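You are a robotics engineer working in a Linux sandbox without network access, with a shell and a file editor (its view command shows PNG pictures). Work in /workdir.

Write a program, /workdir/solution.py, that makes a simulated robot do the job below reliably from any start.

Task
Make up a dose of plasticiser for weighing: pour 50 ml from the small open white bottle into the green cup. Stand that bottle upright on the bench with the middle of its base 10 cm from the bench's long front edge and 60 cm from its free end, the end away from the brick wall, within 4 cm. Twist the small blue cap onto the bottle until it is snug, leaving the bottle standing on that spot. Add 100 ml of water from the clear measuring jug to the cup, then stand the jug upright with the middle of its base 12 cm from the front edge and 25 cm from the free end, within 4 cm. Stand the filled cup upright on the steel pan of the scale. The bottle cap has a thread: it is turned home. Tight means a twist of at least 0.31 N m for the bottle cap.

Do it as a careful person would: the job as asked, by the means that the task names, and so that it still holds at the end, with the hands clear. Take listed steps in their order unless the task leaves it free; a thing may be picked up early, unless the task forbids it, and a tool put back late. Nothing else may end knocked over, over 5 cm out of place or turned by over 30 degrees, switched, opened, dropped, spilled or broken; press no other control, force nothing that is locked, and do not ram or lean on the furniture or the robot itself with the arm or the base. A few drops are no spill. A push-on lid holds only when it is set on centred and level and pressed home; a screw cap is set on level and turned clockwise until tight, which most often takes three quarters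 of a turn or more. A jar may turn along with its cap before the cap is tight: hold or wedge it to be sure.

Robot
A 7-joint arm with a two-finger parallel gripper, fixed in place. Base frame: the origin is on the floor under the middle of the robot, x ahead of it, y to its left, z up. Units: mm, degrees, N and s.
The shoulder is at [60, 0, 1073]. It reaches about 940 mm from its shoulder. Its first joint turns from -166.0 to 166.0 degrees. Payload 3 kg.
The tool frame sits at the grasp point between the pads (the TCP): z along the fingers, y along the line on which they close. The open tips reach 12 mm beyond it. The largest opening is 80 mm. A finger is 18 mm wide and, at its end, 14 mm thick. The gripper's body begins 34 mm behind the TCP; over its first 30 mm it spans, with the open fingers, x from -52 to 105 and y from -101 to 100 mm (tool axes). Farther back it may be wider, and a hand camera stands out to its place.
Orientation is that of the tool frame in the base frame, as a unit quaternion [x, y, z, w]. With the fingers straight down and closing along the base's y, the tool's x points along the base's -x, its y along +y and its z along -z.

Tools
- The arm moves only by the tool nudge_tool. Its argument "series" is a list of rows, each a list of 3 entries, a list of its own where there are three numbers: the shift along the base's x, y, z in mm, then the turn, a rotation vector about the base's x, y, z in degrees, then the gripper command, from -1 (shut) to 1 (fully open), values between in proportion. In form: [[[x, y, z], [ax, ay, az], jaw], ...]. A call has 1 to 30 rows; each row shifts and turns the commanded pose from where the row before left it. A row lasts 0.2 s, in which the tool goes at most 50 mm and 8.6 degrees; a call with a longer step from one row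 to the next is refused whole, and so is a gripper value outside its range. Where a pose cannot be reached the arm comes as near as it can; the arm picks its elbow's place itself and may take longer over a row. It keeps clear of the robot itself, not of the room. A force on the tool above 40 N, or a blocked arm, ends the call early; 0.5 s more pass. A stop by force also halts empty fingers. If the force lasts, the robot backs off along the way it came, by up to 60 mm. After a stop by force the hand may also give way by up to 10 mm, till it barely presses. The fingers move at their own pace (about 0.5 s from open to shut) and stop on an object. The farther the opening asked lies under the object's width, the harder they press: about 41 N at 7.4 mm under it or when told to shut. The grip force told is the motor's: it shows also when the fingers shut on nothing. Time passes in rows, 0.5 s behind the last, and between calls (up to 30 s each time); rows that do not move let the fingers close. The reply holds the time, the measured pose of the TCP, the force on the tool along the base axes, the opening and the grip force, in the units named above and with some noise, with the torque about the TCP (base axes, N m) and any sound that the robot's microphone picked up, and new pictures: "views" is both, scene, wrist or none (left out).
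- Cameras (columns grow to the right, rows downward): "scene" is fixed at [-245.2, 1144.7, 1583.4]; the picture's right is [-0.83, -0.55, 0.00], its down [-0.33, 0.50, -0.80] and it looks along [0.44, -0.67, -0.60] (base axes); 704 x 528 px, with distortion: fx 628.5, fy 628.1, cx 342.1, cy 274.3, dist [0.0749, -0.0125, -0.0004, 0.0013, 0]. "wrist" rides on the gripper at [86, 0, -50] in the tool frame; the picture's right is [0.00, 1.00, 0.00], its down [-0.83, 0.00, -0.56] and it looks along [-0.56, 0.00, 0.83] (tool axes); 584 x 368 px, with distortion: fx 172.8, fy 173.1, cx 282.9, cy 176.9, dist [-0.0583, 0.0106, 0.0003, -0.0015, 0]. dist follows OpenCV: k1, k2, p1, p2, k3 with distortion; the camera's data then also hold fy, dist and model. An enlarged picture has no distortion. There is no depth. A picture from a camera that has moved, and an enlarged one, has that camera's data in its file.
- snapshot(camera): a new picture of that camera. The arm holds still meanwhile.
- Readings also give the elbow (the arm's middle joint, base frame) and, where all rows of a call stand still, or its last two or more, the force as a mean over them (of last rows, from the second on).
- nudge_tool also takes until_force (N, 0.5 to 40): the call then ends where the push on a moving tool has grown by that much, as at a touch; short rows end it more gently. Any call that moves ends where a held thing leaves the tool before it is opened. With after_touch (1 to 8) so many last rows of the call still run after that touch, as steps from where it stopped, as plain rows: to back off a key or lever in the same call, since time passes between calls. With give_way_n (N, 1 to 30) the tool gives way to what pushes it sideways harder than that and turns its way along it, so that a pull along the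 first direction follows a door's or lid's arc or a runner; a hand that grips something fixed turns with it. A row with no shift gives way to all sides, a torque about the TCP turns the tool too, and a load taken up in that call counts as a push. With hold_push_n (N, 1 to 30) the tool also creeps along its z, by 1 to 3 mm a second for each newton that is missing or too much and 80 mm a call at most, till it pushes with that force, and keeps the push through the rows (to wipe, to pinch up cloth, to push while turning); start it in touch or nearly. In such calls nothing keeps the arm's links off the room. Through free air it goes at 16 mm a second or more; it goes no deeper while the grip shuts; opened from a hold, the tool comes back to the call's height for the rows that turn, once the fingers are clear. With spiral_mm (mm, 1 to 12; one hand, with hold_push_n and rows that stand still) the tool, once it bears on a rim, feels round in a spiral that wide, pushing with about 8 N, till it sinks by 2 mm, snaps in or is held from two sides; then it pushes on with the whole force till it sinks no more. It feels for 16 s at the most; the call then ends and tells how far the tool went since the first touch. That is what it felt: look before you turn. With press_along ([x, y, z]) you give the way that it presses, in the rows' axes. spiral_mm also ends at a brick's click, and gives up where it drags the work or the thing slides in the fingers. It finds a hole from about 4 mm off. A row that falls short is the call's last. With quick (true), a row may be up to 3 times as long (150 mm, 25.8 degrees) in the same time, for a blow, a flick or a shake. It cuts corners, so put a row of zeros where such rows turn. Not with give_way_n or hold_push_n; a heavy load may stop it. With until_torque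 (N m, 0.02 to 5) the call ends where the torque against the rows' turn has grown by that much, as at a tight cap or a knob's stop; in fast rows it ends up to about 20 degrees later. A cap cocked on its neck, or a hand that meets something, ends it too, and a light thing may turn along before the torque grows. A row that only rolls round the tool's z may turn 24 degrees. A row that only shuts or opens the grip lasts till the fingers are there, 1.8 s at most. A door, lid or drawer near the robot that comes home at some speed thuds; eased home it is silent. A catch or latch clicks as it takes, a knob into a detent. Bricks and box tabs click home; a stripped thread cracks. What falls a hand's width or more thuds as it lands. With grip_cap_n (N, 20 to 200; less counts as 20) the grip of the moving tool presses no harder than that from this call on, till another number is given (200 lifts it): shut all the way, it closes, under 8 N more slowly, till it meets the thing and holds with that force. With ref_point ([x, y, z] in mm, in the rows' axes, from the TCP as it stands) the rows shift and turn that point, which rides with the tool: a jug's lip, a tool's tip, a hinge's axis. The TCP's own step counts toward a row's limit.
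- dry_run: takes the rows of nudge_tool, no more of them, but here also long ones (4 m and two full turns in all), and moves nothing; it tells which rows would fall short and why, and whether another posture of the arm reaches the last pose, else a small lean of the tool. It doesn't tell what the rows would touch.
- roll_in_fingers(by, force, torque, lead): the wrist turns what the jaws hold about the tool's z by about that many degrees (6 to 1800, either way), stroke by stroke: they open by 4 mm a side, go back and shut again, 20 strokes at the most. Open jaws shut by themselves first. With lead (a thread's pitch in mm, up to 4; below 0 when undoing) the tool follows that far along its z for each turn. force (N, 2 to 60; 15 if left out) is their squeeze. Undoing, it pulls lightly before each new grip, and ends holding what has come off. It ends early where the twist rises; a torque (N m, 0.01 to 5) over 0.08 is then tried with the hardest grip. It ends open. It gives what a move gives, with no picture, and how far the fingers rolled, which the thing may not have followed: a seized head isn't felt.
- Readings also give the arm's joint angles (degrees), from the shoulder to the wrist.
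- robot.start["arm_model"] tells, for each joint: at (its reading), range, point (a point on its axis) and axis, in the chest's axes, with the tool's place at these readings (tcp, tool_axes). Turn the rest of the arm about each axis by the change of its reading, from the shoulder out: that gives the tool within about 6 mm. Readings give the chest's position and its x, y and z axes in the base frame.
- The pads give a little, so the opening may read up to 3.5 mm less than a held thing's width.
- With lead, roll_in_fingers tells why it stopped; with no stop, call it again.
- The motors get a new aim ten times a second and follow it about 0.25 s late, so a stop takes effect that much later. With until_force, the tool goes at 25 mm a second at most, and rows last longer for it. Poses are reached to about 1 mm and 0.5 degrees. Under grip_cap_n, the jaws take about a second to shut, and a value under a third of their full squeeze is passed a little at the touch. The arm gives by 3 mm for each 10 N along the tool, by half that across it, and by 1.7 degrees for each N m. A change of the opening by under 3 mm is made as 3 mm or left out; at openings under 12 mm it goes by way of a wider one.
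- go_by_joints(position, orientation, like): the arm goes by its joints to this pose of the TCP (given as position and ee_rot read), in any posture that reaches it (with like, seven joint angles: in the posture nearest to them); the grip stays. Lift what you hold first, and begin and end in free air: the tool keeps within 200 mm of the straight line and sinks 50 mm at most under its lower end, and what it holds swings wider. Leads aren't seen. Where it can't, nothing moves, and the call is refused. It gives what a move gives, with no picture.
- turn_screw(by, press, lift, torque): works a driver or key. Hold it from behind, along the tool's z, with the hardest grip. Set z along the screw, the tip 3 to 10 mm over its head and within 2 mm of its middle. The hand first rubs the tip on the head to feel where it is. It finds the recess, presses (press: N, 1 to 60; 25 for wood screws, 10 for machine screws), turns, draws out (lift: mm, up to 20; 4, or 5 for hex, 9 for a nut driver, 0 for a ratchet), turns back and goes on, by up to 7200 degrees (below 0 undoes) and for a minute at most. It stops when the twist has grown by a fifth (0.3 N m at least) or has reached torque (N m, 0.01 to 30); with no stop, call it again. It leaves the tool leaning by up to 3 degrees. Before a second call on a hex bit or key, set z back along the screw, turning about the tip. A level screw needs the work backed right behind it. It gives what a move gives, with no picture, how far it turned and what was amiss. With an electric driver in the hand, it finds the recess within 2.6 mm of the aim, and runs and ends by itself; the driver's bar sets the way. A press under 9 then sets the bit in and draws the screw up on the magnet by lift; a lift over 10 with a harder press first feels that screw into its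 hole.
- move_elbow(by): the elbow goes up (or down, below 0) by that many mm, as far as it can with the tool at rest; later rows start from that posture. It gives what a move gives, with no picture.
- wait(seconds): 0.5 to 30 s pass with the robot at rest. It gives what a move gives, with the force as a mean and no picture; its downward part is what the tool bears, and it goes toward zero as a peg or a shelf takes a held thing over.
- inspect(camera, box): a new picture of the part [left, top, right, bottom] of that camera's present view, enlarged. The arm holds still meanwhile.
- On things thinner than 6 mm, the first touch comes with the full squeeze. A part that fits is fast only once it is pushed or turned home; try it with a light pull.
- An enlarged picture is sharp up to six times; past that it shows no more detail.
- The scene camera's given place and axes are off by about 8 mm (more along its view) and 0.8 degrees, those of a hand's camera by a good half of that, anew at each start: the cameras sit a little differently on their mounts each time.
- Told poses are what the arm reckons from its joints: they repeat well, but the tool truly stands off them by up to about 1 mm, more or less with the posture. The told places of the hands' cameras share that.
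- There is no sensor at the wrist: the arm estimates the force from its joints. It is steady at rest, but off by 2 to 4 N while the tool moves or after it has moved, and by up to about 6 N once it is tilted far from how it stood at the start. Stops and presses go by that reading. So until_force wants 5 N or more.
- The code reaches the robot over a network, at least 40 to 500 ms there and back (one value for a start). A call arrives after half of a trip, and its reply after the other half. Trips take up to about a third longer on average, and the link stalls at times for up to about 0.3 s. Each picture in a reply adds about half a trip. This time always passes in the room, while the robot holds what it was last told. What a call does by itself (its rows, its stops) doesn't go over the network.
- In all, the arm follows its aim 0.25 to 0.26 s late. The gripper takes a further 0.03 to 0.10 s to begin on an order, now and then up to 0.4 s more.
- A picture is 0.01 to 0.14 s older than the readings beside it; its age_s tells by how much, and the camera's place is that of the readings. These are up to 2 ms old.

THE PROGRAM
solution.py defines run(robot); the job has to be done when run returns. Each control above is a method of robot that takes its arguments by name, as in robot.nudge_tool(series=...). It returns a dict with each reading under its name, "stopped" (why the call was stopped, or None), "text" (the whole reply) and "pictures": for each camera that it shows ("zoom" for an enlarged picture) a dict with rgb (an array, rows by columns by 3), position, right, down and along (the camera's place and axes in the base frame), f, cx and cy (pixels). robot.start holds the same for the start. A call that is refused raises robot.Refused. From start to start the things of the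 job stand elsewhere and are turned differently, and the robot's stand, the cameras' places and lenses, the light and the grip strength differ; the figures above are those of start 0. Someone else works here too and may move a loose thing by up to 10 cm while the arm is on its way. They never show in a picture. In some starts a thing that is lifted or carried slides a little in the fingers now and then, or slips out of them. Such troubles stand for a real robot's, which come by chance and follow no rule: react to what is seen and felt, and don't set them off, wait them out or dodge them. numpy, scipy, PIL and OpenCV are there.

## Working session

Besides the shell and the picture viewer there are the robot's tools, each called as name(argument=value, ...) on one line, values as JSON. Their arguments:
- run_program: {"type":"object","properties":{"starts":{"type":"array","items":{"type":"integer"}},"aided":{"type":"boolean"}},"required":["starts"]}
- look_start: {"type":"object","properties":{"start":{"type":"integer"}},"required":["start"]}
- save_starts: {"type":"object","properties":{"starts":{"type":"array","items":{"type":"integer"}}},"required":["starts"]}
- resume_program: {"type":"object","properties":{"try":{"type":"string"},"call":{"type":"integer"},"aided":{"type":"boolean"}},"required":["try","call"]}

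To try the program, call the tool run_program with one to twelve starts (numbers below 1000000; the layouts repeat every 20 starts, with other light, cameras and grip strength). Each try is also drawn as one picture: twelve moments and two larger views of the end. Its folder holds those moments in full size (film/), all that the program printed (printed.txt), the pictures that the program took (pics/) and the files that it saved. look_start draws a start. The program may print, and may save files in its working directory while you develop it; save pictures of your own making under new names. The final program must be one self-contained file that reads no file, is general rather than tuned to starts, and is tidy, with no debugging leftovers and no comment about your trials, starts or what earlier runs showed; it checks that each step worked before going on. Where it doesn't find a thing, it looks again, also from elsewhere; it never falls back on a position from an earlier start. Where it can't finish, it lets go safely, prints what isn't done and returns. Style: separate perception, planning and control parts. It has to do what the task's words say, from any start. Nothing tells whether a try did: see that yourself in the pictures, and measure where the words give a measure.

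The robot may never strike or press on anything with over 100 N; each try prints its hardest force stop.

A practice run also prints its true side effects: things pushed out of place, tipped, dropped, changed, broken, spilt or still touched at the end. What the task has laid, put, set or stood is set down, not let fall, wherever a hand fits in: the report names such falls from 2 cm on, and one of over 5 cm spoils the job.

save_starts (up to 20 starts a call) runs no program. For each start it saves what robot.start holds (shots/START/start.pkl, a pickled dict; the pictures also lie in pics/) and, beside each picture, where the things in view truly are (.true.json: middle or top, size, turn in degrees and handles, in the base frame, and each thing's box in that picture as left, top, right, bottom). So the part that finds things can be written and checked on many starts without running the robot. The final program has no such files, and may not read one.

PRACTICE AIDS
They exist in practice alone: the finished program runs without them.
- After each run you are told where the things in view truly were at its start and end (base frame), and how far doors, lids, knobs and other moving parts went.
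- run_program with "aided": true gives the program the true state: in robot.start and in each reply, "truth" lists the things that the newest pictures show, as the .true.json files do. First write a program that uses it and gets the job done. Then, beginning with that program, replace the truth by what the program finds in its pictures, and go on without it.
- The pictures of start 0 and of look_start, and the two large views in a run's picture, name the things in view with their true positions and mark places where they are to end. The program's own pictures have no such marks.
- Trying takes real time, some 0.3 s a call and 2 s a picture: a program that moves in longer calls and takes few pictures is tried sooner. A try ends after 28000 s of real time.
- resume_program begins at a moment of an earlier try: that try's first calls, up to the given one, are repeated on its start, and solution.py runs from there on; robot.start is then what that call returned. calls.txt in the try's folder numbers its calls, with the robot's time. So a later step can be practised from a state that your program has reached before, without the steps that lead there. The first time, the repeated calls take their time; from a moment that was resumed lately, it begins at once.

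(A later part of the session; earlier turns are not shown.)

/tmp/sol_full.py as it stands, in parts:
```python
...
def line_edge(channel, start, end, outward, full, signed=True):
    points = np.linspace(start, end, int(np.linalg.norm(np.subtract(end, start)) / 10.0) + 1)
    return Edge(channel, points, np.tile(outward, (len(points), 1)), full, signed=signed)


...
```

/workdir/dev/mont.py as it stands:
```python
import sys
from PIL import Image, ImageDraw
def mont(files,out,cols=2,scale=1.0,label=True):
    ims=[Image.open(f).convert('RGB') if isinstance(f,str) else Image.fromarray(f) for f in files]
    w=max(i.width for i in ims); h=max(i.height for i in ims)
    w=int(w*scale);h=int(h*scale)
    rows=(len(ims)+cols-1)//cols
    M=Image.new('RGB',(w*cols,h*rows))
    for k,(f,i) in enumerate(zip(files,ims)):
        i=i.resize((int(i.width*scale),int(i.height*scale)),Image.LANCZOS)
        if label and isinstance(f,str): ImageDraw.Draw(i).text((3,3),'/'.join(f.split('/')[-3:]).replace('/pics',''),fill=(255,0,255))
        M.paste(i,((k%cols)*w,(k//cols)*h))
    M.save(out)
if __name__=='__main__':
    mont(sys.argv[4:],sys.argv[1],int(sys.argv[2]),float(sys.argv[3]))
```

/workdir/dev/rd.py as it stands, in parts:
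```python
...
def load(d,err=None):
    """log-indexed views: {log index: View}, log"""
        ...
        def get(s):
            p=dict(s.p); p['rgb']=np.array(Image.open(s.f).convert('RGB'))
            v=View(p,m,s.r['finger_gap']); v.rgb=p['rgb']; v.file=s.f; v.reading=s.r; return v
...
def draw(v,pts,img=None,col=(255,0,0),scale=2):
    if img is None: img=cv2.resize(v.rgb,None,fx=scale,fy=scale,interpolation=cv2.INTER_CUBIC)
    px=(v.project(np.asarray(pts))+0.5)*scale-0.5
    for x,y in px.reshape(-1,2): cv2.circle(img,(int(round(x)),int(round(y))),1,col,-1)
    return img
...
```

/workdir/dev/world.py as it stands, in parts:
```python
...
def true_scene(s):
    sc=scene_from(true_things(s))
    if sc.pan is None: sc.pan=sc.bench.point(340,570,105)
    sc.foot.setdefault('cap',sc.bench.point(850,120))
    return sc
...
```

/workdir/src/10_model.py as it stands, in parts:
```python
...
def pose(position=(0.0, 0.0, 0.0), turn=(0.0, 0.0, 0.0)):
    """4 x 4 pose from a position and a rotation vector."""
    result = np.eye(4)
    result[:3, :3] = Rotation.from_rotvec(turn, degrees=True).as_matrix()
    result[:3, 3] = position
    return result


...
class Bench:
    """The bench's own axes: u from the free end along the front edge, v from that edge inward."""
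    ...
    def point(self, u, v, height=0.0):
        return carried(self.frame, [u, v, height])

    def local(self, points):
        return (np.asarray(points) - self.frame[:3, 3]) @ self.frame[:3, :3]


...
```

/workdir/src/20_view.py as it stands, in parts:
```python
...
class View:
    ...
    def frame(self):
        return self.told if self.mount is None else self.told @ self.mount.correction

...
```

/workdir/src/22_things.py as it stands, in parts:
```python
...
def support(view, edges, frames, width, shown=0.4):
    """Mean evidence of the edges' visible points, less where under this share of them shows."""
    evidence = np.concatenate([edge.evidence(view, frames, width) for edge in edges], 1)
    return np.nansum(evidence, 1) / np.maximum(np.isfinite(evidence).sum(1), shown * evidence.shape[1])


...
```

run_program(starts=[75,76,77,78,79,80])

```text
start 75: the program ran to its end; ended at 726 s after 376 calls; force stops 1, the hardest at 40 N; side effects: none; picture: runs/033_start75/film.png
truly, at the start (base frame, mm): plasticiser bottle middle [438.0, 156.0, 932.0], turned -45.0 degrees; mixing cup middle [209.0, 320.0, 893.0], turned -144.0 degrees; front of the bench top [559.0, 64.0, 850.0], turned -45.0 degrees; measuring jug middle [82.0, 462.0, 922.0], turned 105.0 degrees; bench scale pan top [460.0, 757.0, 955.0], turned -45.0 degrees; bottle cap middle [502.0, 78.0, 858.0], turned -45.0 degrees
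truly, at the end (base frame, mm): plasticiser bottle middle [318.0, 263.0, 932.0], turned 70.0 degrees; mixing cup middle [451.0, 745.0, 998.0], turned 3.0 degrees; front of the bench top [559.0, 64.0, 850.0], turned -45.0 degrees; measuring jug middle [76.0, 504.0, 922.0], turned -157.0 degrees; bench scale pan top [460.0, 757.0, 955.0], turned -45.0 degrees; scrubbing brush middle [245.0, 603.0, 892.0], turned -43.0 degrees; bench scale tare button middle [386.0, 599.0, 914.0], slid to -0.0 (shut 0.0, open 2.0); bottle cap middle [318.0, 263.0, 1010.0], turned -102.0 degrees; masonry sponge middle [368.0, 481.0, 873.0]; wire brush middle [177.0, 834.0, 870.0], turned 48.0 degrees; bench scale middle [445.0, 742.0, 1060.0], turned -45.0 degrees
truly, parts that move: bench scale tare button slides from 0 (shut) to 2 (open) mm: -0 at the start, -0 to -0 on the way, -0 at the end; spray bottle trigger turns from 0 (shut) to 20 (open) degrees: -0 at the start, -0 to -0 on the way, -0 at the end; power isolator turns from -90 (shut) to 0 (open) degrees: 0 at the start, 0 to 0 on the way, 0 at the end; belt direction switch turns from -40 (shut) to 40 (open) degrees: 40 at the start, 40 to 40 on the way, 40 at the end; start button slides from 0 (shut) to 5 (open) mm: -0 at the start, -0 to -0 on the way, -0 at the end; mortar pump slides from 0 (shut) to 35 (open) mm: -0 at the start, -0 to -0 on the way, -0 at the end; belt speed dial turns from -60 (shut) to 60 (open) degrees: 0 at the start, 0 to 0 on the way, 0 at the end
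Done: find the bench and the things.
Done: pour the plasticiser (50 ml).
Done: stand the bottle on its spot (2 mm off).
Mishap: there is no free way for the cap.
Mishap: there is no free way for the cap.
Done: cap the bottle (0.38 N m, 12 mm off).
Done: add the water (101 ml).
Done: stand the jug on its spot (2 mm off).
Done: stand the cup on the scale (21 mm from the pan's middle).
Done: check that all is in place (bottle 15 mm off, jug 3 mm off).

start 76: the program ran to its end; ended at 765 s after 333 calls; force stops 0; side effects: none; picture: runs/033_start76/film.png
truly, at the start (base frame, mm): plasticiser bottle middle [533.0, 381.0, 932.0], turned 127.0 degrees; mixing cup middle [280.0, 413.0, 893.0], turned 0.0 degrees; front of the bench top [700.0, 390.0, 850.0], turned 0.0 degrees; measuring jug middle [85.0, 436.0, 922.0], turned -80.0 degrees; bench scale pan top [140.0, 853.0, 955.0], turned 0.0 degrees
truly, at the end (base frame, mm): plasticiser bottle middle [394.0, 359.0, 932.0], turned 154.0 degrees; mixing cup middle [139.0, 829.0, 998.0], turned 91.0 degrees; measuring jug middle [35.0, 391.0, 922.0], turned 112.0 degrees; bench scale pan top [140.0, 853.0, 955.0], turned 0.0 degrees; scrubbing brush middle [97.0, 593.0, 892.0], turned 2.0 degrees; masonry sponge middle [270.0, 593.0, 873.0]; bench scale tare button middle [200.0, 689.0, 914.0], slid to -0.0 (shut 0.0, open 2.0)
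truly, parts that move: bench scale tare button slides from 0 (shut) to 2 (open) mm: -0 at the start, -0 to -0 on the way, -0 at the end; power isolator turns from -90 (shut) to 0 (open) degrees: 0 at the start, 0 to 0 on the way, 0 at the end; belt direction switch turns from -40 (shut) to 40 (open) degrees: 40 at the start, 40 to 40 on the way, 40 at the end; mortar pump slides from 0 (shut) to 35 (open) mm: -0 at the start, -0 to -0 on the way, -0 at the end; start button slides from 0 (shut) to 5 (open) mm: -0 at the start, -0 to -0 on the way, -0 at the end; stop button slides from 0 (shut) to 5 (open) mm: -0 at the start, -0 to -0 on the way, -0 at the end; belt speed dial turns from -60 (shut) to 60 (open) degrees: 0 at the start, 0 to 0 on the way, 0 at the end; emergency stop slides from 0 (shut) to 8 (open) mm: 0 at the start, 0 to 0 on the way, 0 at the end
Done: find the bench and the things.
Done: pour the plasticiser (49 ml).
Done: stand the bottle on its spot (1 mm off).
Done: cap the bottle (0.31 N m, 1 mm off).
Done: add the water (98 ml).
Done: stand the jug on its spot (3 mm off).
Done: stand the cup on the scale (21 mm from the pan's middle).
Done: check that all is in place (bottle 2 mm off, jug 3 mm off).

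start 77: the program ran to its end; ended at 682 s after 373 calls; force stops 0; side effects: none; picture: runs/033_start77/film.png
truly, at the start (base frame, mm): plasticiser bottle middle [535.0, 461.0, 932.0], turned 48.0 degrees; mixing cup middle [280.0, 440.0, 893.0], turned 0.0 degrees; front of the bench top [700.0, 440.0, 850.0], turned 0.0 degrees; measuring jug middle [137.0, 403.0, 922.0], turned -77.0 degrees; bench scale pan top [140.0, 880.0, 955.0], turned 0.0 degrees; bottle cap middle [650.0, 430.0, 858.0], turned 0.0 degrees
truly, at the end (base frame, mm): plasticiser bottle middle [398.0, 416.0, 932.0], turned 159.0 degrees; mixing cup middle [143.0, 843.0, 998.0], turned 119.0 degrees; front of the bench top [700.0, 440.0, 850.0], turned 0.0 degrees; measuring jug middle [64.0, 417.0, 922.0], turned -54.0 degrees; bench scale pan top [140.0, 880.0, 955.0], turned 0.0 degrees; scrubbing brush middle [97.0, 620.0, 892.0], turned 2.0 degrees; bottle cap middle [398.0, 416.0, 1010.0], turned -68.0 degrees; masonry sponge middle [270.0, 620.0, 873.0]; bench scale tare button middle [200.0, 716.0, 914.0], slid to -0.0 (shut 0.0, open 2.0); mortar dropping middle [400.0, 620.0, 861.0], turned 100.0 degrees
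truly, parts that move: bench scale tare button slides from 0 (shut) to 2 (open) mm: -0 at the start, -0 to -0 on the way, -0 at the end; power isolator turns from -90 (shut) to 0 (open) degrees: 0 at the start, 0 to 0 on the way, 0 at the end; belt direction switch turns from -40 (shut) to 40 (open) degrees: 40 at the start, 40 to 40 on the way, 40 at the end; mortar pump slides from 0 (shut) to 35 (open) mm: -0 at the start, -0 to -0 on the way, -0 at the end; belt speed dial turns from -60 (shut) to 60 (open) degrees: 0 at the start, 0 to 0 on the way, 0 at the end; start button slides from 0 (shut) to 5 (open) mm: -0 at the start, -0 to -0 on the way, -0 at the end; stop button slides from 0 (shut) to 5 (open) mm: -0 at the start, -0 to -0 on the way, -0 at the end
Done: find the bench and the things.
Mishap: the bottle no longer sits as it was gripped.
Done: pour the plasticiser (51 ml).
Done: stand the bottle on its spot (1 mm off).
Done: cap the bottle (0.34 N m, 9 mm off).
Done: add the water (100 ml).
Done: stand the jug on its spot (4 mm off).
Done: stand the cup on the scale (40 mm from the pan's middle).
Done: check that all is in place (bottle 8 mm off, jug 4 mm off).

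start 78: the program ran to its end; ended at 933 s after 504 calls; force stops 3, the hardest at 40 N; side effects: none; picture: runs/033_start78/film.png
truly, at the start (base frame, mm): plasticiser bottle middle [536.0, 403.0, 932.0], turned 175.0 degrees; mixing cup middle [280.0, 390.0, 893.0], turned 0.0 degrees; front of the bench top [700.0, 390.0, 850.0], turned 0.0 degrees; measuring jug middle [144.0, 353.0, 922.0], turned 87.0 degrees; bench scale pan top [140.0, 830.0, 955.0], turned 0.0 degrees; bottle cap middle [650.0, 380.0, 858.0], turned 0.0 degrees
truly, at the end (base frame, mm): plasticiser bottle middle [397.0, 369.0, 932.0], turned 155.0 degrees; mixing cup middle [137.0, 825.0, 998.0], turned 91.0 degrees; measuring jug middle [49.0, 389.0, 922.0], turned 52.0 degrees; bench scale pan top [140.0, 830.0, 955.0], turned 0.0 degrees; scrubbing brush middle [97.0, 570.0, 892.0], turned 2.0 degrees; masonry sponge middle [270.0, 570.0, 873.0]; bench scale tare button middle [200.0, 666.0, 914.0], slid to -0.0 (shut 0.0, open 2.0)
truly, parts that move: bench scale tare button slides from 0 (shut) to 2 (open) mm: -0 at the start, -0 to -0 on the way, -0 at the end; power isolator turns from -90 (shut) to 0 (open) degrees: 0 at the start, 0 to 0 on the way, 0 at the end; belt direction switch turns from -40 (shut) to 40 (open) degrees: 40 at the start, 40 to 40 on the way, 40 at the end; belt speed dial turns from -60 (shut) to 60 (open) degrees: 0 at the start, 0 to 0 on the way, 0 at the end; start button slides from 0 (shut) to 5 (open) mm: -0 at the start, -0 to -0 on the way, -0 at the end; stop button slides from 0 (shut) to 5 (open) mm: -0 at the start, -0 to -0 on the way, -0 at the end; mortar pump slides from 0 (shut) to 35 (open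) mm: -0 at the start, -0 to -0 on the way, -0 at the end; agitator switch turns from -40 (shut) to 40 (open) degrees: -40 at the start, -40 to -40 on the way, -40 at the end
Done: find the bench and the things.
Mishap: the bottle no longer sits as it was gripped.
Mishap: the bottle no longer sits as it was gripped.
Done: pour the plasticiser (48 ml).
Done: stand the bottle on its spot (6 mm off).
Done: cap the bottle (0.33 N m, 9 mm off).
Done: add the water (98 ml).
Done: stand the jug on its spot (3 mm off).
Done: stand the cup on the scale (4 mm from the pan's middle).
Done: check that all is in place (bottle 14 mm off, jug 3 mm off).

start 79: the program ran to its end; ended at 772 s after 331 calls; force stops 0; side effects: none; picture: runs/033_start79/film.png
truly, at the start (base frame, mm): plasticiser bottle middle [600.0, 324.0, 932.0], turned 0.0 degrees; mixing cup middle [327.0, 339.0, 893.0], turned -45.0 degrees; front of the bench top [750.0, 340.0, 850.0], turned 0.0 degrees; measuring jug middle [155.0, 305.0, 922.0], turned 83.0 degrees; bench scale pan top [190.0, 764.0, 955.0], turned 0.0 degrees; bench scale tare button middle [250.0, 600.0, 914.0], slid to -0.0 (shut 0.0, open 2.0); scrubbing brush middle [147.0, 504.0, 892.0], turned 2.0 degrees; masonry sponge middle [320.0, 504.0, 873.0]; bench scale middle [190.0, 744.0, 1060.0], turned 0.0 degrees; mortar dropping middle [450.0, 504.0, 861.0], turned 100.0 degrees
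truly, at the end (base frame, mm): plasticiser bottle middle [443.0, 312.0, 932.0], turned 86.0 degrees; mixing cup middle [187.0, 761.0, 998.0], turned 44.0 degrees; front of the bench top [750.0, 340.0, 850.0], turned 0.0 degrees; measuring jug middle [85.0, 340.0, 922.0], turned 146.0 degrees; scrubbing brush middle [147.0, 504.0, 892.0], turned 2.0 degrees; bench scale tare button middle [250.0, 600.0, 914.0], slid to -0.0 (shut 0.0, open 2.0); masonry sponge middle [320.0, 504.0, 873.0]; bottle cap middle [443.0, 312.0, 1010.0], turned -80.0 degrees; wire brush middle [-65.0, 619.0, 870.0], turned 93.0 degrees
truly, parts that move: bench scale tare button slides from 0 (shut) to 2 (open) mm: -0 at the start, -0 to -0 on the way, -0 at the end; spray bottle trigger turns from 0 (shut) to 20 (open) degrees: -0 at the start, -0 to -0 on the way, -0 at the end; power isolator turns from -90 (shut) to 0 (open) degrees: 0 at the start, 0 to 0 on the way, 0 at the end; belt direction switch turns from -40 (shut) to 40 (open) degrees: 40 at the start, 40 to 40 on the way, 40 at the end; start button slides from 0 (shut) to 5 (open) mm: -0 at the start, -0 to -0 on the way, -0 at the end; mortar pump slides from 0 (shut) to 35 (open) mm: -0 at the start, -0 to -0 on the way, -0 at the end; stop button slides from 0 (shut) to 5 (open) mm: -0 at the start, -0 to -0 on the way, -0 at the end
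Done: find the bench and the things.
Done: pour the plasticiser (49 ml).
Done: stand the bottle on its spot (1 mm off).
Done: cap the bottle (0.38 N m, 4 mm off).
Done: add the water (99 ml).
Done: stand the jug on its spot (6 mm off).
Done: stand the cup on the scale (1 mm from the pan's middle).
Done: check that all is in place (bottle 4 mm off, jug 6 mm off).

start 80: the program ran to its end; ended at 729 s after 387 calls; force stops 0; side effects: none; picture: runs/033_start80/film.png
truly, at the start (base frame, mm): plasticiser bottle middle [561.0, 460.0, 932.0], turned -5.0 degrees; mixing cup middle [280.0, 440.0, 893.0], turned 0.0 degrees; front of the bench top [700.0, 440.0, 850.0], turned 0.0 degrees; measuring jug middle [128.0, 434.0, 922.0], turned -76.0 degrees; bench scale pan top [140.0, 880.0, 955.0], turned 0.0 degrees
truly, at the end (base frame, mm): plasticiser bottle middle [396.0, 409.0, 932.0], turned 100.0 degrees; mixing cup middle [138.0, 834.0, 998.0], turned 30.0 degrees; front of the bench top [700.0, 440.0, 850.0], turned 0.0 degrees; measuring jug middle [55.0, 416.0, 922.0], turned -52.0 degrees; bench scale pan top [140.0, 880.0, 955.0], turned 0.0 degrees; scrubbing brush middle [97.0, 620.0, 892.0], turned 2.0 degrees; bench scale tare button middle [200.0, 716.0, 914.0], slid to -0.0 (shut 0.0, open 2.0); masonry sponge middle [270.0, 620.0, 873.0]; bottle cap middle [396.0, 409.0, 1010.0], turned -75.0 degrees; wire brush middle [-115.0, 735.0, 870.0], turned 93.0 degrees
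truly, parts that move: bench scale tare button slides from 0 (shut) to 2 (open) mm: -0 at the start, -0 to -0 on the way, -0 at the end; belt direction switch turns from -40 (shut) to 40 (open) degrees: 40 at the start, 40 to 40 on the way, 40 at the end; stop button slides from 0 (shut) to 5 (open) mm: -0 at the start, -0 to -0 on the way, -0 at the end; power isolator turns from -90 (shut) to 0 (open) degrees: 0 at the start, 0 to 0 on the way, 0 at the end; start button slides from 0 (shut) to 5 (open) mm: -0 at the start, -0 to -0 on the way, -0 at the end; count reset button slides from 0 (shut) to 5 (open) mm: -0 at the start, -0 to -0 on the way, -0 at the end; belt speed dial turns from -60 (shut) to 60 (open) degrees: 0 at the start, 0 to 0 on the way, 0 at the end; mortar pump slides from 0 (shut) to 35 (open) mm: -0 at the start, -0 to -0 on the way, -0 at the end
Done: find the bench and the things.
Mishap: the bottle no longer sits as it was gripped.
Done: pour the plasticiser (53 ml).
Done: stand the bottle on its spot (1 mm off).
Done: cap the bottle (0.33 N m, 3 mm off).
Done: add the water (99 ml).
Done: stand the jug on its spot (4 mm off).
Done: stand the cup on the scale (40 mm from the pan's middle).
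Done: check that all is in place (bottle 3 mm off, jug 4 mm off).
```

View /workdir/runs/032_start74/film.png

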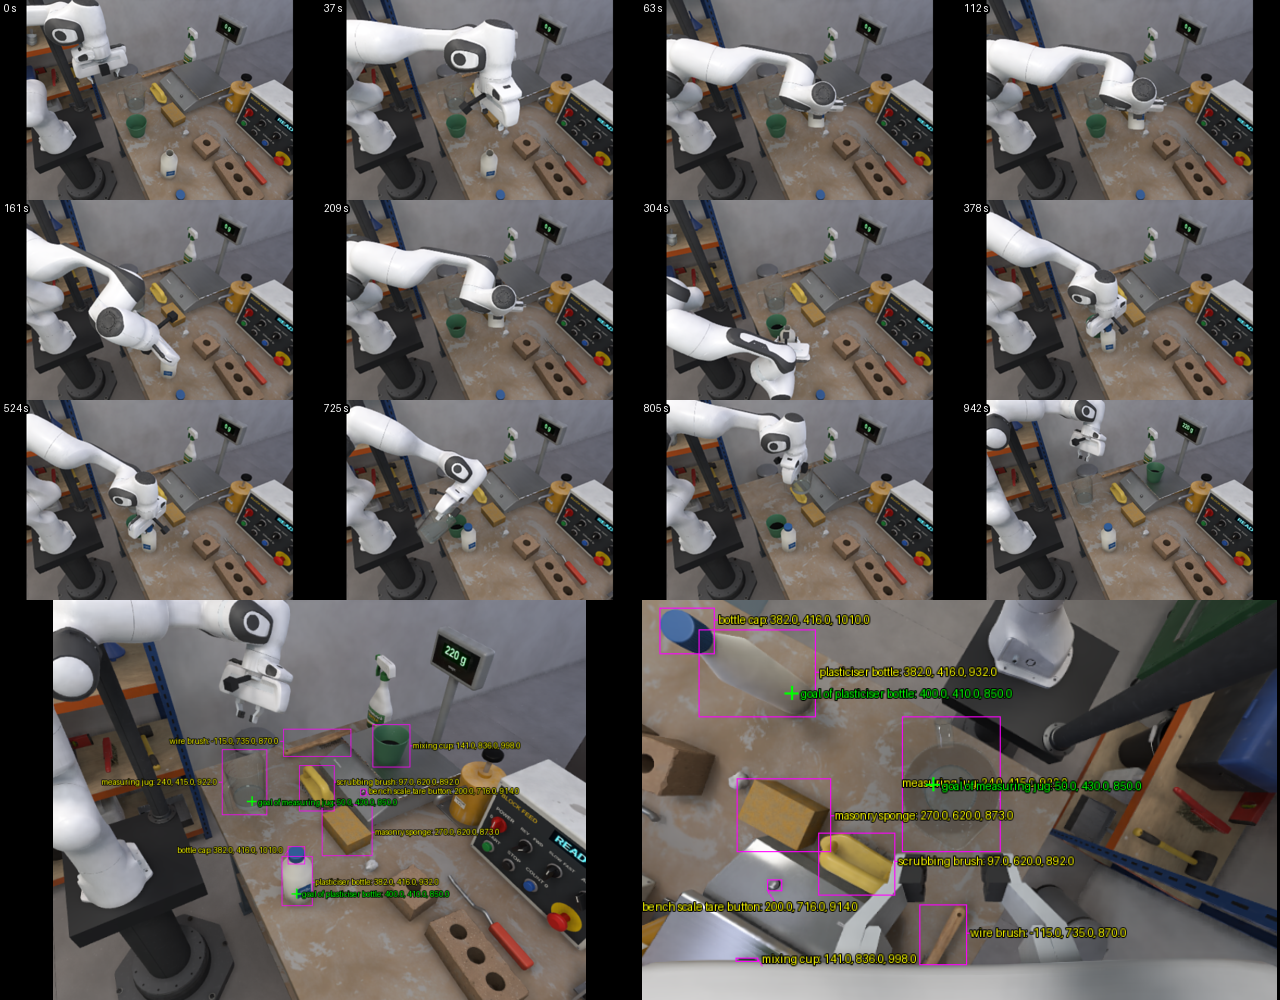

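```bash
cd /workdir; python3 - <<'EOF'
import pickle,glob,numpy as np
for d in sorted(glob.glob('runs/03[23]_*')):
    s=pickle.load(open(d+'/state.pkl','rb')); F,yaw=s['bench']
    print(d[-7:],'corner',F[:2,3].round(),'yaw %.1f'%yaw,'spots',(F@[600,100,0,1])[:2].round(),(F@[250,120,0,1])[:2].round(),'pan',s['pan'][:2].round(),{k:v[:2].round().tolist() for k,v in s['foot'].items()})
EOF
grep -E "plan|close|STEP" runs/033_start75/notes.txt | head -20
```

```text
start60 corner [-212.  307.] yaw 0.4 spots [387. 411.] [ 37. 428.] pan [141. 876.] {'cup': [281.0, 441.0], 'bottle': [399.0, 405.0], 'jug': [135.0, 469.0]}
start67 corner [-179.  302.] yaw 0.6 spots [420. 408.] [ 70. 425.] pan [189. 877.] {'bottle': [434.0, 401.0], 'jug': [69.0, 428.0], 'cup': [187.0, 835.0]}
start69 corner [-244.  251.] yaw 0.7 spots [355. 358.] [  5. 374.] pan [ 89. 836.] {'bottle': [354.0, 363.0], 'jug': [7.0, 372.0], 'cup': [89.0, 834.0]}
start74 corner [-235.  307.] yaw 0.2 spots [365. 409.] [ 15. 428.] pan [140. 877.] {'bottle': [381.0, 416.0], 'jug': [14.0, 426.0], 'cup': [140.0, 836.0]}
start75 corner [-172.  603.] yaw -44.6 spots [326. 252.] [ 90. 513.] pan [465. 759.] {'bottle': [315.0, 263.0], 'jug': [89.0, 510.0], 'cup': [450.0, 744.0]}
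start76 corner [-205.  254.] yaw 0.5 spots [394. 360.] [ 44. 377.] pan [139. 850.] {'bottle': [392.0, 359.0], 'jug': [41.0, 378.0], 'cup': [139.0, 829.0]}
start77 corner [-196.  305.] yaw 0.5 spots [403. 410.] [ 53. 427.] pan [141. 882.] {'bottle': [399.0, 417.0], 'jug': [57.0, 428.0], 'cup': [143.0, 843.0]}
start78 corner [-208.  254.] yaw 0.4 spots [391. 358.] [ 41. 376.] pan [139. 826.] {'bottle': [394.0, 372.0], 'jug': [42.0, 379.0], 'cup': [137.0, 823.0]}
start79 corner [-156.  206.] yaw 0.2 spots [443. 309.] [ 93. 327.] pan [188. 761.] {'bottle': [443.0, 312.0], 'jug': [98.0, 332.0], 'cup': [188.0, 760.0]}
start80 corner [-207.  305.] yaw 0.5 spots [392. 410.] [ 42. 427.] pan [137. 875.] {'bottle': [396.0, 410.0], 'jug': [46.0, 428.0], 'cup': [137.0, 835.0]}
31 STEP None t 38.2
38 plan ('bottle', np.float64(0.92), array([-6., -0., 80.]), np.float64(105.0))
47 close bottle True 68.9 39.1
103 STEP 50 ml t 223.9
113 STEP 2 mm off t 247.5
118 plan ('cap', np.float64(1.0), array([ 0., -0., 14.]), np.float64(135.0))
132 close cap True 35.8 38.8
151 plan ('cap', np.float64(1.0), array([ 0., -0., 14.]), np.float64(135.0))
165 close cap True 37.0 38.5
184 plan ('cap', np.float64(0.99), array([ 0., -0., 14.]), np.float64(150.0))
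198 close cap True 36.4 39.5
276 STEP 0.38 N m, 12 mm off t 502.8
282 plan ('jug', np.float64(0.93), array([-51., -26., 123.]), np.float64(285.0))
291 close jug True 4.2 39.2
337 STEP 101 ml t 653.3
349 STEP 2 mm off t 676.9
354 plan ('cup', np.float64(0.85), array([48.,  0., 63.]), np.float64(80.0))
362 close cup True 2.8 39.6
371 STEP 21 mm from the pan's middle t 718.1
376 STEP bottle 15 mm off, jug 3 mm off t 725.4
```

```bash
cd /workdir; cat src/24_bench.py; sed -n 110,214p src/20_view.py
```

```text
# ---- finding the bench and the pan

def line_edge(channel, start, end, outward, full, signed=True):
    points = np.linspace(start, end, int(np.linalg.norm(np.subtract(end, start)) / 10.0) + 1)
    return Edge(channel, points, np.tile(outward, (len(points), 1)), full, signed=signed)


def front_edge(first, last):
    return line_edge("tan", [first, 0.0, 0.0], [last, 0.0, 0.0], [0.0, -1.0, 0.0], 0.15)


def find_front(view, cup):
    """The bench's front edge, between the robot and the cup: (bench with its corner abreast of the cup, support)."""
    edges = [front_edge(-300.0, 500.0)]

    def frames(tried):
        keys = np.zeros((len(tried), 5))
        keys[:, :3], keys[:, 3] = cup - tried[:, :1] * heading(tried[:, 1] + 90.0), tried[:, 1]
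        return stance(keys)

    across = bearing(cup - ARM_FOOT) - 90.0
    tried = np.array(list(itertools.product(np.arange(30.0, 360.0, 6.0), across + np.arange(-84.0, 85.0, 2.0))))
    best = tried[np.argmax(support(view, edges, frames(tried), 12.0))]
    best, rating = best_of(lambda each: support(view, edges, frames(each), 5.0), best, [3.0, 0.7], 5)
    return Bench(frames(best[None])[0, :3, 3], wrap(best[1])), rating


def find_corner(views, bench):
    """The bench with its corner moved along the front edge to the free end, and the support for that."""
    ends = [line_edge("tan", [0.0, 12.0, 0.0], [0.0, 330.0, 0.0], [-1.0, 0.0, 0.0], 0.15)]
    tried = np.arange(-900.0, -60.0, 2.0)
    frames = np.array([bench.frame @ pose([u, 0.0, 0.0]) for u in tried])
    ratings = sum(support(view, ends, frames, 7.0) + 0.3 * support(view, [front_edge(10.0, 150.0)], frames, 7.0)
                  - 0.3 * np.maximum(support(view, [front_edge(-150.0, -10.0)], frames, 7.0), 0.0) for view in views)
    ratings = np.convolve(ratings, np.ones(5) / 5.0, "same") / len(views)
    return Bench(frames[np.argmax(ratings), :3, 3], bench.yaw), float(ratings.max())


def find_pan(views, bench):
    """The middle of the scale's pan and the support for it."""
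    wide, deep = PAN_SIZE[0] / 2, PAN_SIZE[1] / 2
    ahead, below = SCALE_FRONT[0], SCALE_FRONT[1] - (PAN_Z - BENCH_Z)
    edges = [line_edge("light", [-wide, y, 0.0], [wide, y, 0.0], [0.0, 1.0, 0.0], 0.25, signed=False) for y in (-deep, deep)]
    edges += [line_edge("tan", [x, -deep, 0.0], [x, deep / 2, 0.0], [-np.sign(x), 0.0, 0.0], 0.12) for x in (-wide, wide)]
    edges.append(line_edge("tan", [-wide, -ahead, below], [wide, -ahead, below], [0.0, 1.0, 0.0], 0.12))

    def rate(tried, width):
        keys = np.column_stack([carried(bench.frame, np.column_stack([tried[:, :2], np.full(len(tried), PAN_Z - BENCH_Z)])),
                                bench.yaw + tried[:, 2], np.zeros(len(tried))])
        return sum(support(view, edges, stance(keys), width, 0.85) for view in views) / len(views)

    tried = np.array(list(itertools.product(np.arange(150.0, 650.0, 6.0), np.arange(420.0, 720.0, 6.0), [0.0])))
    starts = tried[np.argsort(-rate(tried, 6.0))[:12]]
    best, rating = max((best_of(lambda each: rate(each, 3.5), start, [3.0, 3.0, 1.5], 2, 2) for start in starts),
                       key=lambda found: found[1])
    return bench.point(best[0], best[1], PAN_Z - BENCH_Z), rating


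def refit_bench(views, bench):
    """The bench's corner and yaw that fit its edges best in all these pictures."""
    edges = [line_edge("tan", [10.0, 0.0, 0.0], [900.0, 0.0, 0.0], [0.0, -1.0, 0.0], 0.5),
             line_edge("tan", [0.0, 10.0, 0.0], [0.0, 330.0, 0.0], [-1.0, 0.0, 0.0], 0.5)]

    def frames(tried):
        return np.array([bench.frame @ pose([u, v, 0.0], [0.0, 0.0, turn]) for u, v, turn in tried])

    best, _ = best_of(lambda tried: sum(support(view, edges, frames(tried), 3.0, 1.0) for view in views),
                      np.zeros(3), [3.0, 3.0, 0.3], 6, 3)
    return Bench(frames([best])[0, :3, 3], bench.yaw + best[2])
        pixels = self.project(points)
        return map_coordinates(self.channels[channel], [pixels[..., 1], pixels[..., 0]], order=1, cval=np.nan)

    def flow(self, scale):
        """The way of the brightness changes round each pixel, as cosine and sine of twice its angle."""
        if scale not in self.flows:
            levels = cv2.GaussianBlur(self.levels, (0, 0), 0.57)
            across, down = cv2.Sobel(levels, -1, 1, 0, scale=0.125), cv2.Sobel(levels, -1, 0, 1, scale=0.125)
            xx, yy, xy = (across * across).mean(2), (down * down).mean(2), (across * down).mean(2)
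            self.flows[scale] = [cv2.GaussianBlur(part / (xx + yy + 0.012 ** 2), (0, 0), scale)
                                 for part in (xx - yy, 2.0 * xy)]
        return self.flows[scale]

    def alignment(self, points, tangents, scale):
        """From -1 to 1, how well the picture's lines run along these tangents; NaN where they don't show."""
        pixels = self.project(points)
        run = self.project(points + tangents) - pixels
        angle, places = 2.0 * np.arctan2(run[..., 1], run[..., 0]), [pixels[..., 1], pixels[..., 0]]
        cosine, sine = (map_coordinates(part, places, order=1, cval=np.nan) for part in self.flow(scale))
        hidden = map_coordinates(self.hidden, places, order=0) & (np.linalg.norm(points - self.eye, axis=-1) > FINGER_DISTANCE)
        return np.where(hidden, np.nan, -cosine * np.cos(angle) - sine * np.sin(angle))


def grid(frame, xs, ys):
    """Points of a frame's level plane, rows along y and columns along x."""
    x, y = np.meshgrid(xs, ys)
    return carried(frame, np.dstack([x, y, np.zeros_like(x)]))


def smoothed(chart, sigma):
    """Gaussian mean of a chart that has gaps."""
    known = np.isfinite(chart)
    total, weight = (cv2.GaussianBlur(layer.astype(np.float32), (0, 0), sigma)
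                     for layer in (np.where(known, chart, 0.0), known))
    return np.where(known, total / np.maximum(weight, 1e-6), np.nan)


class Mount:
    """How the hand's camera sits off its told place, learnt from the marks on the bench top."""

    PATCH, REACH, GRAIN = 12, 11, 1.5       # half a patch and how far it is sought, in cells; mm a cell

    def __init__(self, in_tool):
        self.in_tool = in_tool
        self.error = np.zeros(6)
        self.correction = np.eye(4)
        self.views = []
        self.links = []

    def chart(self, view, bench):
        points = grid(bench.frame, np.arange(0.0, 1100.0, self.GRAIN), np.arange(0.0, 300.0, self.GRAIN))
        chart = view.sample("pale", points)
        drop = view.eye - points
        chart[np.linalg.norm(drop, axis=2) ** 2 / drop[..., 2] / view.lens[0, 0] > 3.2] = np.nan
        return points, (smoothed(chart, 0.8) - smoothed(chart, 5.0)).astype(np.float32)

    def matches(self, first, second):
        """Cells of one chart and where the other shows the same marks."""
        half, wide = self.PATCH, self.PATCH + self.REACH
        usable = [cv2.erode(np.isfinite(chart).astype(np.uint8), np.ones((2 * size + 1,) * 2, np.uint8), borderValue=0)
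                  for chart, size in ((first, half), (second, wide))]
        pairs = []
        for row, column in np.argwhere((usable[0] & usable[1])[::half, ::half]) * half:
            fit = cv2.matchTemplate(second[row - wide:row + wide + 1, column - wide:column + wide + 1],
                                    first[row - half:row + half + 1, column - half:column + half + 1],
                                    cv2.TM_CCOEFF_NORMED)
            i, j = np.unravel_index(np.argmax(fit), fit.shape)
            if fit[i, j] < 0.75 or not (0 < i < 2 * self.REACH and 0 < j < 2 * self.REACH):
                continue
            top = fit[i - 1:i + 2, j - 1:j + 2]
            mixed = (top[0, 0] + top[2, 2] - top[0, 2] - top[2, 0]) / 4.0
            bend = np.array([[top[0, 1] + top[2, 1] - 2 * top[1, 1], mixed], [mixed, top[1, 0] + top[1, 2] - 2 * top[1, 1]]])
            if np.linalg.eigvalsh(bend).max() < -0.04:
                fine = -np.linalg.solve(bend, [(top[2, 1] - top[0, 1]) / 2.0, (top[1, 2] - top[1, 0]) / 2.0])
                pairs.append([[row, column], [row + i - self.REACH + fine[0], column + j - self.REACH + fine[1]]])
        return np.reshape(pairs, (-1, 2, 2))

    def learn(self, views, bench):
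        """Match these views with the earlier ones and with each other, then fit the mount anew."""
        charts = [self.chart(view, bench)[1] for view in self.views]
        for view in views:
            chart = self.chart(view, bench)[1]
            for other, other_chart in zip(self.views, charts):
                cells = self.matches(other_chart, chart) if np.abs(other.told - view.told).max() > 0.05 else []
                if len(cells) >= 4:
                    points = carried(bench.frame, np.dstack([cells[..., ::-1] * self.GRAIN, 0.0 * cells[..., 0]]))
                    self.links.append([(each.told, each.bearings(each.project(points[:, k])))
                                       for k, each in enumerate((other, view))])
            self.views.append(view)
            charts.append(chart)
        for loss, scale in (("soft_l1", 1.0), ("cauchy", 0.4)):
            self.error = least_squares(self.misfit, self.error, loss=loss, f_scale=scale).x
        self.correction = pose(self.error[:3], self.error[3:])

    def misfit(self, error):
        """How far the two sightings of each mark lie apart on the bench, and a pull toward no error."""
        parts = [error / [8.0, 8.0, 8.0, 1.0, 1.0, 1.0] * 0.3]
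        for link in self.links:
            places = []
            for told, bearings in link:
                frame = told @ pose(error[:3], error[3:])
                rays = bearings @ frame[:3, :3].T
                places.append(frame[:2, 3] + rays[:, :2] * (BENCH_Z - frame[2, 3]) / rays[:, 2:])
            parts.append((places[0] - places[1]).ravel())
        return np.concatenate(parts)
```

```bash
cd /workdir; cat > /tmp/cv.py <<'EOF'
import sys; sys.path.insert(0,'/workdir/dev')
from rd import *
from mont import mont
ims=[]
for d,true in (('032_start74',(-200,310,0)),('032_start67',(-150,310,0)),('032_start60',(-200,310,0))):
    d='/workdir/runs/'+d
    V,L,m=load(d,np.load(d+'/mount.npy')); S=pickle.load(open(d+'/state.pkl','rb'))
    for i in sorted(V):
        if L[i][0]=='snapshot' and i<27:
            v=V[i].get(); B=Bench(true[:2],true[2]); M=Bench(S['bench'][0][:2,3],S['bench'][1])
            e=B.local(v.eye)
            if e[0]<330 and len(ims)<6:
                img=draw(v,[B.point(0,t) for t in range(0,500,25)],col=(0,255,0),scale=1); img=draw(v,[M.point(0,t) for t in range(0,500,25)],img,scale=1); ims.append(img); print(d[-7:],i,e.round())
mont(ims,'/tmp/m.png',2,1.0)
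EOF
python3 /tmp/cv.py
```

```text
start74 9 [212. 140. 390.]
start74 13 [301. 262. 430.]
start67 9 [220. 143. 383.]
start67 12 [323. 264. 423.]
start60 9 [215. 144. 391.]
start60 13 [312. 256. 429.]
```

View /tmp/m.png

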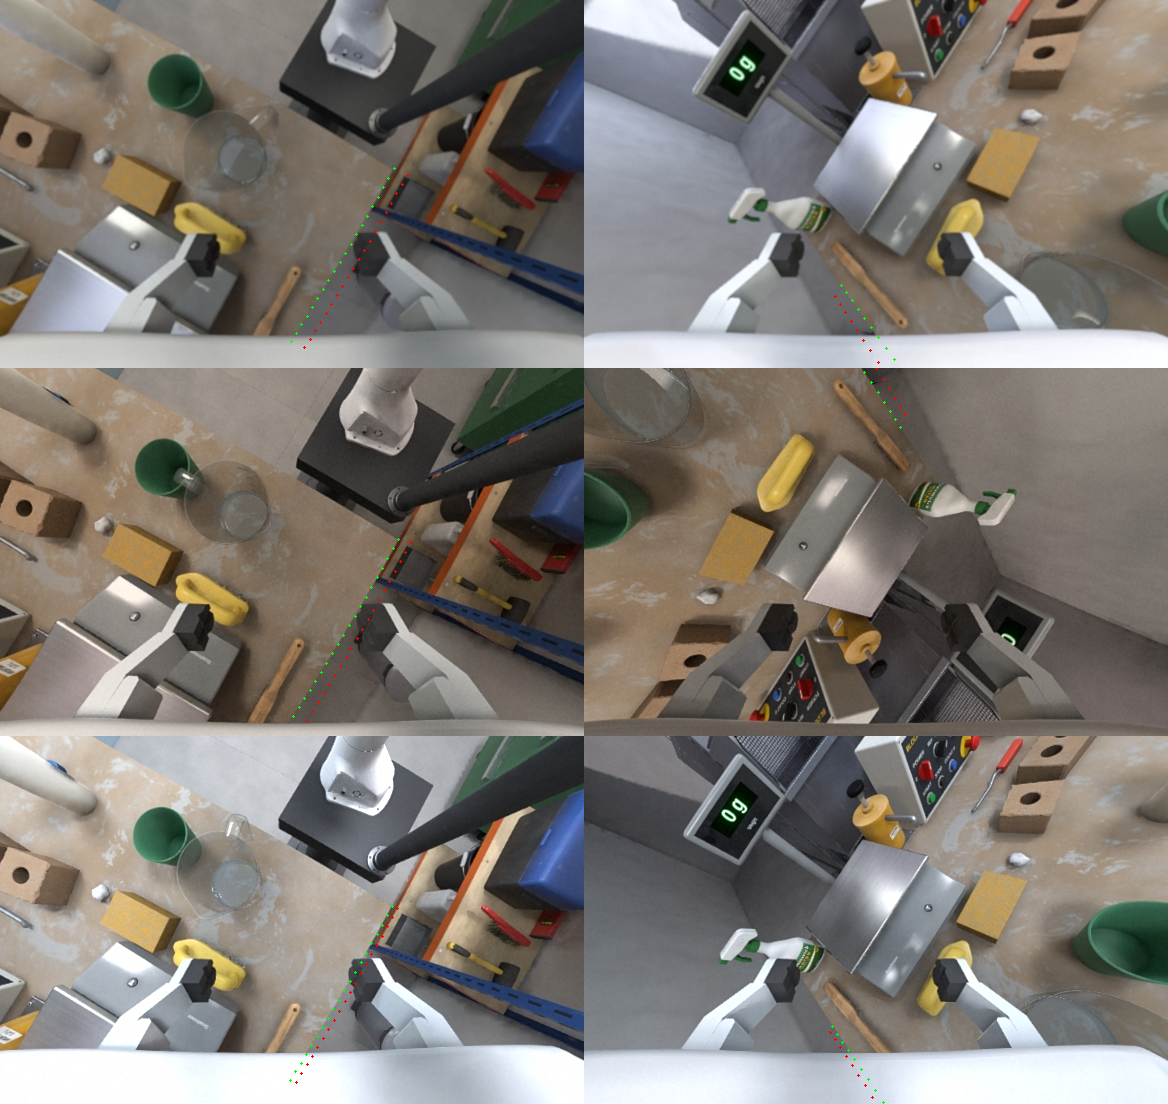

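```bash
cd /workdir; sed -n 1,75p src/22_things.py; cat dev/world.py | head -40
```

```text
# ---- finding the round things

# Rings that give a thing away from above: channel, height, (radius, weight) pairs, the contrast that counts fully.
RINGS = {
    "cup": [("green", 85.0, ((46.0, 1.0), (58.0, -1.0)), 0.3), ("green", 85.0, ((25.0, 1.0), (85.0, -1.0)), 0.3)],
    "cap": [("blue", 16.0, ((14.0, 1.0), (25.0, -1.0)), 0.4)],
    "bottle": [("light", 160.0, ((6.0, -1.0), (16.0, 1.0)), 1.0), ("pale", 115.0, ((31.0, 1.0), (40.0, -1.0)), 0.25)],
}
# The channel in which a thing stands out from its ground, the contrast that counts fully, the height it shows from.
STANDS_OUT = {"cup": ("green", 0.45, 45.0), "cap": ("blue", 0.8, 0.0), "bottle": ("white", 0.3, 0.0)}
LEAST_SUPPORT = {"cup": 0.5, "cap": 0.55, "bottle": 0.55, "jug": 0.4}
JUG_RIM = np.array([[0, 70.0], [6, 69.3], [12, 66.6], [18, 63.9], [24, 61.5], [30, 60.1], [38, 59.3], [48, 58.9]])
MOUTH_RADIUS = 14.8


def placed(points, frames):
    """Points of a thing with the thing in each of these poses: (poses, points, 3)."""
    return points @ np.swapaxes(frames[:, :3, :3], 1, 2) + frames[:, None, :3, 3]


class Edge:
    """Points along an edge of a thing, and how a channel changes across it."""

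    STEP = ((-1.0, 1.0), (1.0, -1.0))
    LINE = ((-1.0, -0.6), (0.0, 1.0), (1.0, -0.4))

    def __init__(self, channel, points, outward, full, taps=STEP, signed=True):
        self.channel, self.points, self.outward = channel, points, outward
        self.full, self.taps, self.signed = full, taps, signed

    def evidence(self, view, frames, width):
        """From -1 to 1 for each point (NaN if unseen), with the thing in each of these poses."""
        contrast = sum(weight * view.sample(self.channel, placed(self.points + offset * width * self.outward, frames))
                       for offset, weight in self.taps)
        return np.tanh((contrast if self.signed else np.abs(contrast)) / self.full * 1.2)


class Contour:
    """Points along lines of a thing that show by their direction alone, whatever their colour."""

    def __init__(self, lines):
        self.points = np.vstack([(line[1:] + line[:-1]) / 2.0 for line in lines])
        self.tangents = np.vstack([np.diff(line, axis=0) / 4.0 for line in lines])

    def keep(self, chosen):
        self.points, self.tangents = self.points[chosen], self.tangents[chosen]
        return self

    def evidence(self, view, frames, scale):
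        return view.alignment(placed(self.points, frames), self.tangents @ np.swapaxes(frames[:, :3, :3], 1, 2), scale)


def support(view, edges, frames, width, shown=0.4):
    """Mean evidence of the edges' visible points, less where under this share of them shows."""
    evidence = np.concatenate([edge.evidence(view, frames, width) for edge in edges], 1)
    return np.nansum(evidence, 1) / np.maximum(np.isfinite(evidence).sum(1), shown * evidence.shape[1])


def is_hidden(name, points, eye, reach):
    """Whether the lines of sight through these points pass through the thing, within this reach of them."""
    sights = (eye - points) / np.linalg.norm(eye - points, axis=1, keepdims=True)
    along = points[:, None] + reach[:, None] * sights[:, None]
    radius = np.interp(along[..., 2], OUTLINE[name][:, 1], OUTLINE[name][:, 0], left=0.0, right=0.0)
    return (np.hypot(along[..., 0], along[..., 1]) < radius).any(1)


def flanks(name, eye, spacing):
    """The lines where a round thing's wall turns away from an eye in the thing's frame."""
    lines = []
    for (r0, h0), (r1, h1) in zip(OUTLINE[name], OUTLINE[name][1:]):
        cosine = (r0 + (r1 - r0) / (h1 - h0) * (eye[2] - h0)) / max(np.hypot(*eye[:2]), 1e-6)
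        for side in (-1.0, 1.0) if abs(cosine) < 1.0 else ():
            radial = heading(bearing(eye) + side * np.degrees(np.arccos(cosine)))
import sys; sys.path.insert(0,'/workdir/dev')
from lib import *
import json
def true_things(s):
    seen={}
    for c in ('scene','wrist'):
        for t in json.load(open(f'/workdir/shots/{s%20}/pics/000_{c}.true.json'))['things']: seen[t['name']]=t
    return seen
def scene_from(t,scene=None):
    scene=scene or Scene()
    if 'front of the bench' in t and scene.bench is None:
        f=t['front of the bench']; yaw=f['yaw']
        top=np.array(f['top'],float)
        for y in (yaw,yaw+180):
            b=Bench(top-900*heading(y)-130*heading(y+90),y)
            if b.local([0,0,0])[1]<0: scene.bench=b
    if 'bench scale pan' in t: scene.pan=np.array(t['bench scale pan']['top'],float)
    for n,k in (('plasticiser bottle','bottle'),('mixing cup','cup'),('measuring jug','jug'),('bottle cap','cap')):
        if n in t:
            p=np.array(t[n]['centre'],float); p[2]=t[n]['foot_top_z'][0]
            if k=='jug': p-=14.3*heading(t[n]['yaw']); scene.yaw[k]=wrap(t[n]['yaw']+180)
            scene.foot[k]=p
    return scene
def true_scene(s):
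    sc=scene_from(true_things(s))
    if sc.pan is None: sc.pan=sc.bench.point(340,570,105)
    sc.foot.setdefault('cap',sc.bench.point(850,120))
    return sc
def start_scene(robot):
    sc=scene_from({t['name']:t for t in robot.start['truth']})
    if sc.pan is None: sc.pan=sc.bench.point(340,570,105)
    sc.foot.setdefault('cap',sc.bench.point(850,120))
    return sc
```

```bash
cd /workdir; cat > /tmp/cs.py <<'EOF'
import sys,os; sys.path.insert(0,'/workdir/dev')
from rd import *
SETS=[]
for d in sorted(glob.glob('/workdir/runs/0[23]*_start*')):
    if not os.path.exists(d+'/state.pkl') or not os.path.exists(d+'/notes.txt'): continue
    try:
        V,L,m=load(d,np.load(d+'/mount.npy')); S=pickle.load(open(d+'/state.pkl','rb'))
        end=[int(l.split()[0]) for l in open(d+'/notes.txt') if ' STEP' in l][0]
    except Exception as e: continue
    if S.get('bench') is None or end>70: continue
    s=int(d.split('start')[1]); B=true_scene(s).bench
    views=[V[i].get() for i in sorted(V) if L[i][0]=='snapshot' and i<=end]
    SETS.append((d[-11:],B,Bench(S['bench'][0][:2,3],S['bench'][1]),views))
if __name__=='__main__':
  us=np.arange(-60,61,2.)
  for n,B,M,views in SETS:
    out=[]
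    for vmax,full,w in ((330,0.5,3.),(330,0.15,4.),(560,0.15,4.),(560,0.1,4.),(760,0.1,4.)):
        e=[line_edge("tan",[0,10,0],[0,vmax,0],[-1,0,0],full)]
        fr=np.array([B.frame@pose([u,0,0]) for u in us])
        r=sum(support(v,e,fr,w,1.0) for v in views); r=np.convolve(r,np.ones(3)/3,'same')
        k=r.argmax(); out.append('%4d %.2f/%.2f'%(us[k],r[k],r[np.abs(us-us[k])>14].max()))
    print(n,'was',B.local(M.frame[:3,3])[:2].round(),' | '.join(out))
EOF
python3 /tmp/cs.py
```

```text
030_start30 was [-3. -5.]   -4 0.44/0.28 |   -4 1.13/0.43 |   -2 0.92/0.44 |   -2 1.12/0.49 |   -2 0.96/0.38
030_start42 was [-11.  -4.]  -12 0.19/0.09 |  -12 0.30/0.25 |   42 0.69/0.36 |   44 0.79/0.35 |   38 0.71/0.46
030_start43 was [ 6. -6.]  -32 0.43/0.38 |    0 1.34/0.67 |    0 1.19/0.40 |    0 1.50/0.42 |    0 1.30/0.33
030_start44 was [ 3. -6.]  -46 0.30/0.30 |   -2 0.99/0.45 |    0 1.50/0.73 |    0 1.82/0.86 |    0 1.96/0.63
030_start48 was [-4. -6.]   -4 0.66/0.30 |   -2 1.79/0.64 |    0 1.42/0.71 |    0 1.79/0.83 |    0 1.67/0.62
031_start48 was [-4. -6.]   -4 0.64/0.30 |   -2 1.78/0.65 |    0 1.42/0.73 |   -2 1.79/0.85 |    0 1.67/0.64
031_start51 was [ 3. -7.]    0 0.10/0.09 |    2 0.34/0.24 |   34 0.78/0.56 |   34 0.91/0.69 |    2 0.73/0.70
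031_start52 was [-9. -5.]  -44 0.38/0.28 |   -2 0.83/0.50 |    0 0.67/0.29 |   -2 0.88/0.33 |    0 0.86/0.28
031_start53 was [ 5. -7.]    2 0.18/0.08 |    6 0.57/0.27 |    4 0.67/0.49 |    6 0.84/0.59 |    4 0.78/0.42
032_start60 was [-12.  -3.]  -14 0.14/0.12 |   10 0.30/0.29 |   54 0.31/0.28 |    8 0.37/0.37 |    8 0.29/0.27
032_start67 was [-29.  -8.]  -30 0.35/0.24 |   -4 0.88/0.61 |    0 0.91/0.45 |    0 1.16/0.56 |    0 1.04/0.41
032_start74 was [-35.  -3.]    2 0.36/0.28 |    4 1.10/0.51 |    2 0.93/0.34 |    2 1.14/0.42 |    2 0.90/0.33
033_start75 was [ 2. -6.]    0 0.78/0.15 |    0 2.44/0.34 |    0 2.85/0.89 |    0 3.36/1.06 |    0 3.34/0.88
033_start76 was [-5. -6.]   -6 0.17/0.08 |   -6 0.30/0.21 |   42 0.72/0.27 |   44 0.82/0.31 |   36 0.74/0.50
033_start77 was [ 4. -5.]    0 0.22/0.07 |    0 0.74/0.20 |    0 0.78/0.73 |    0 0.97/0.90 |    0 0.92/0.68
033_start78 was [-8. -6.]   -8 0.18/0.08 |   -8 0.29/0.20 |   34 0.67/0.33 |   34 0.77/0.41 |   32 0.68/0.35
033_start79 was [-6. -4.]   -6 0.20/0.16 |    4 0.77/0.27 |    4 1.33/0.82 |    4 1.64/0.95 |    4 1.59/0.81
033_start80 was [-7. -5.]   -8 0.24/0.12 |   -8 0.36/0.32 |   -6 0.32/0.31 |   -6 0.38/0.37 |   -6 0.32/0.27
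```

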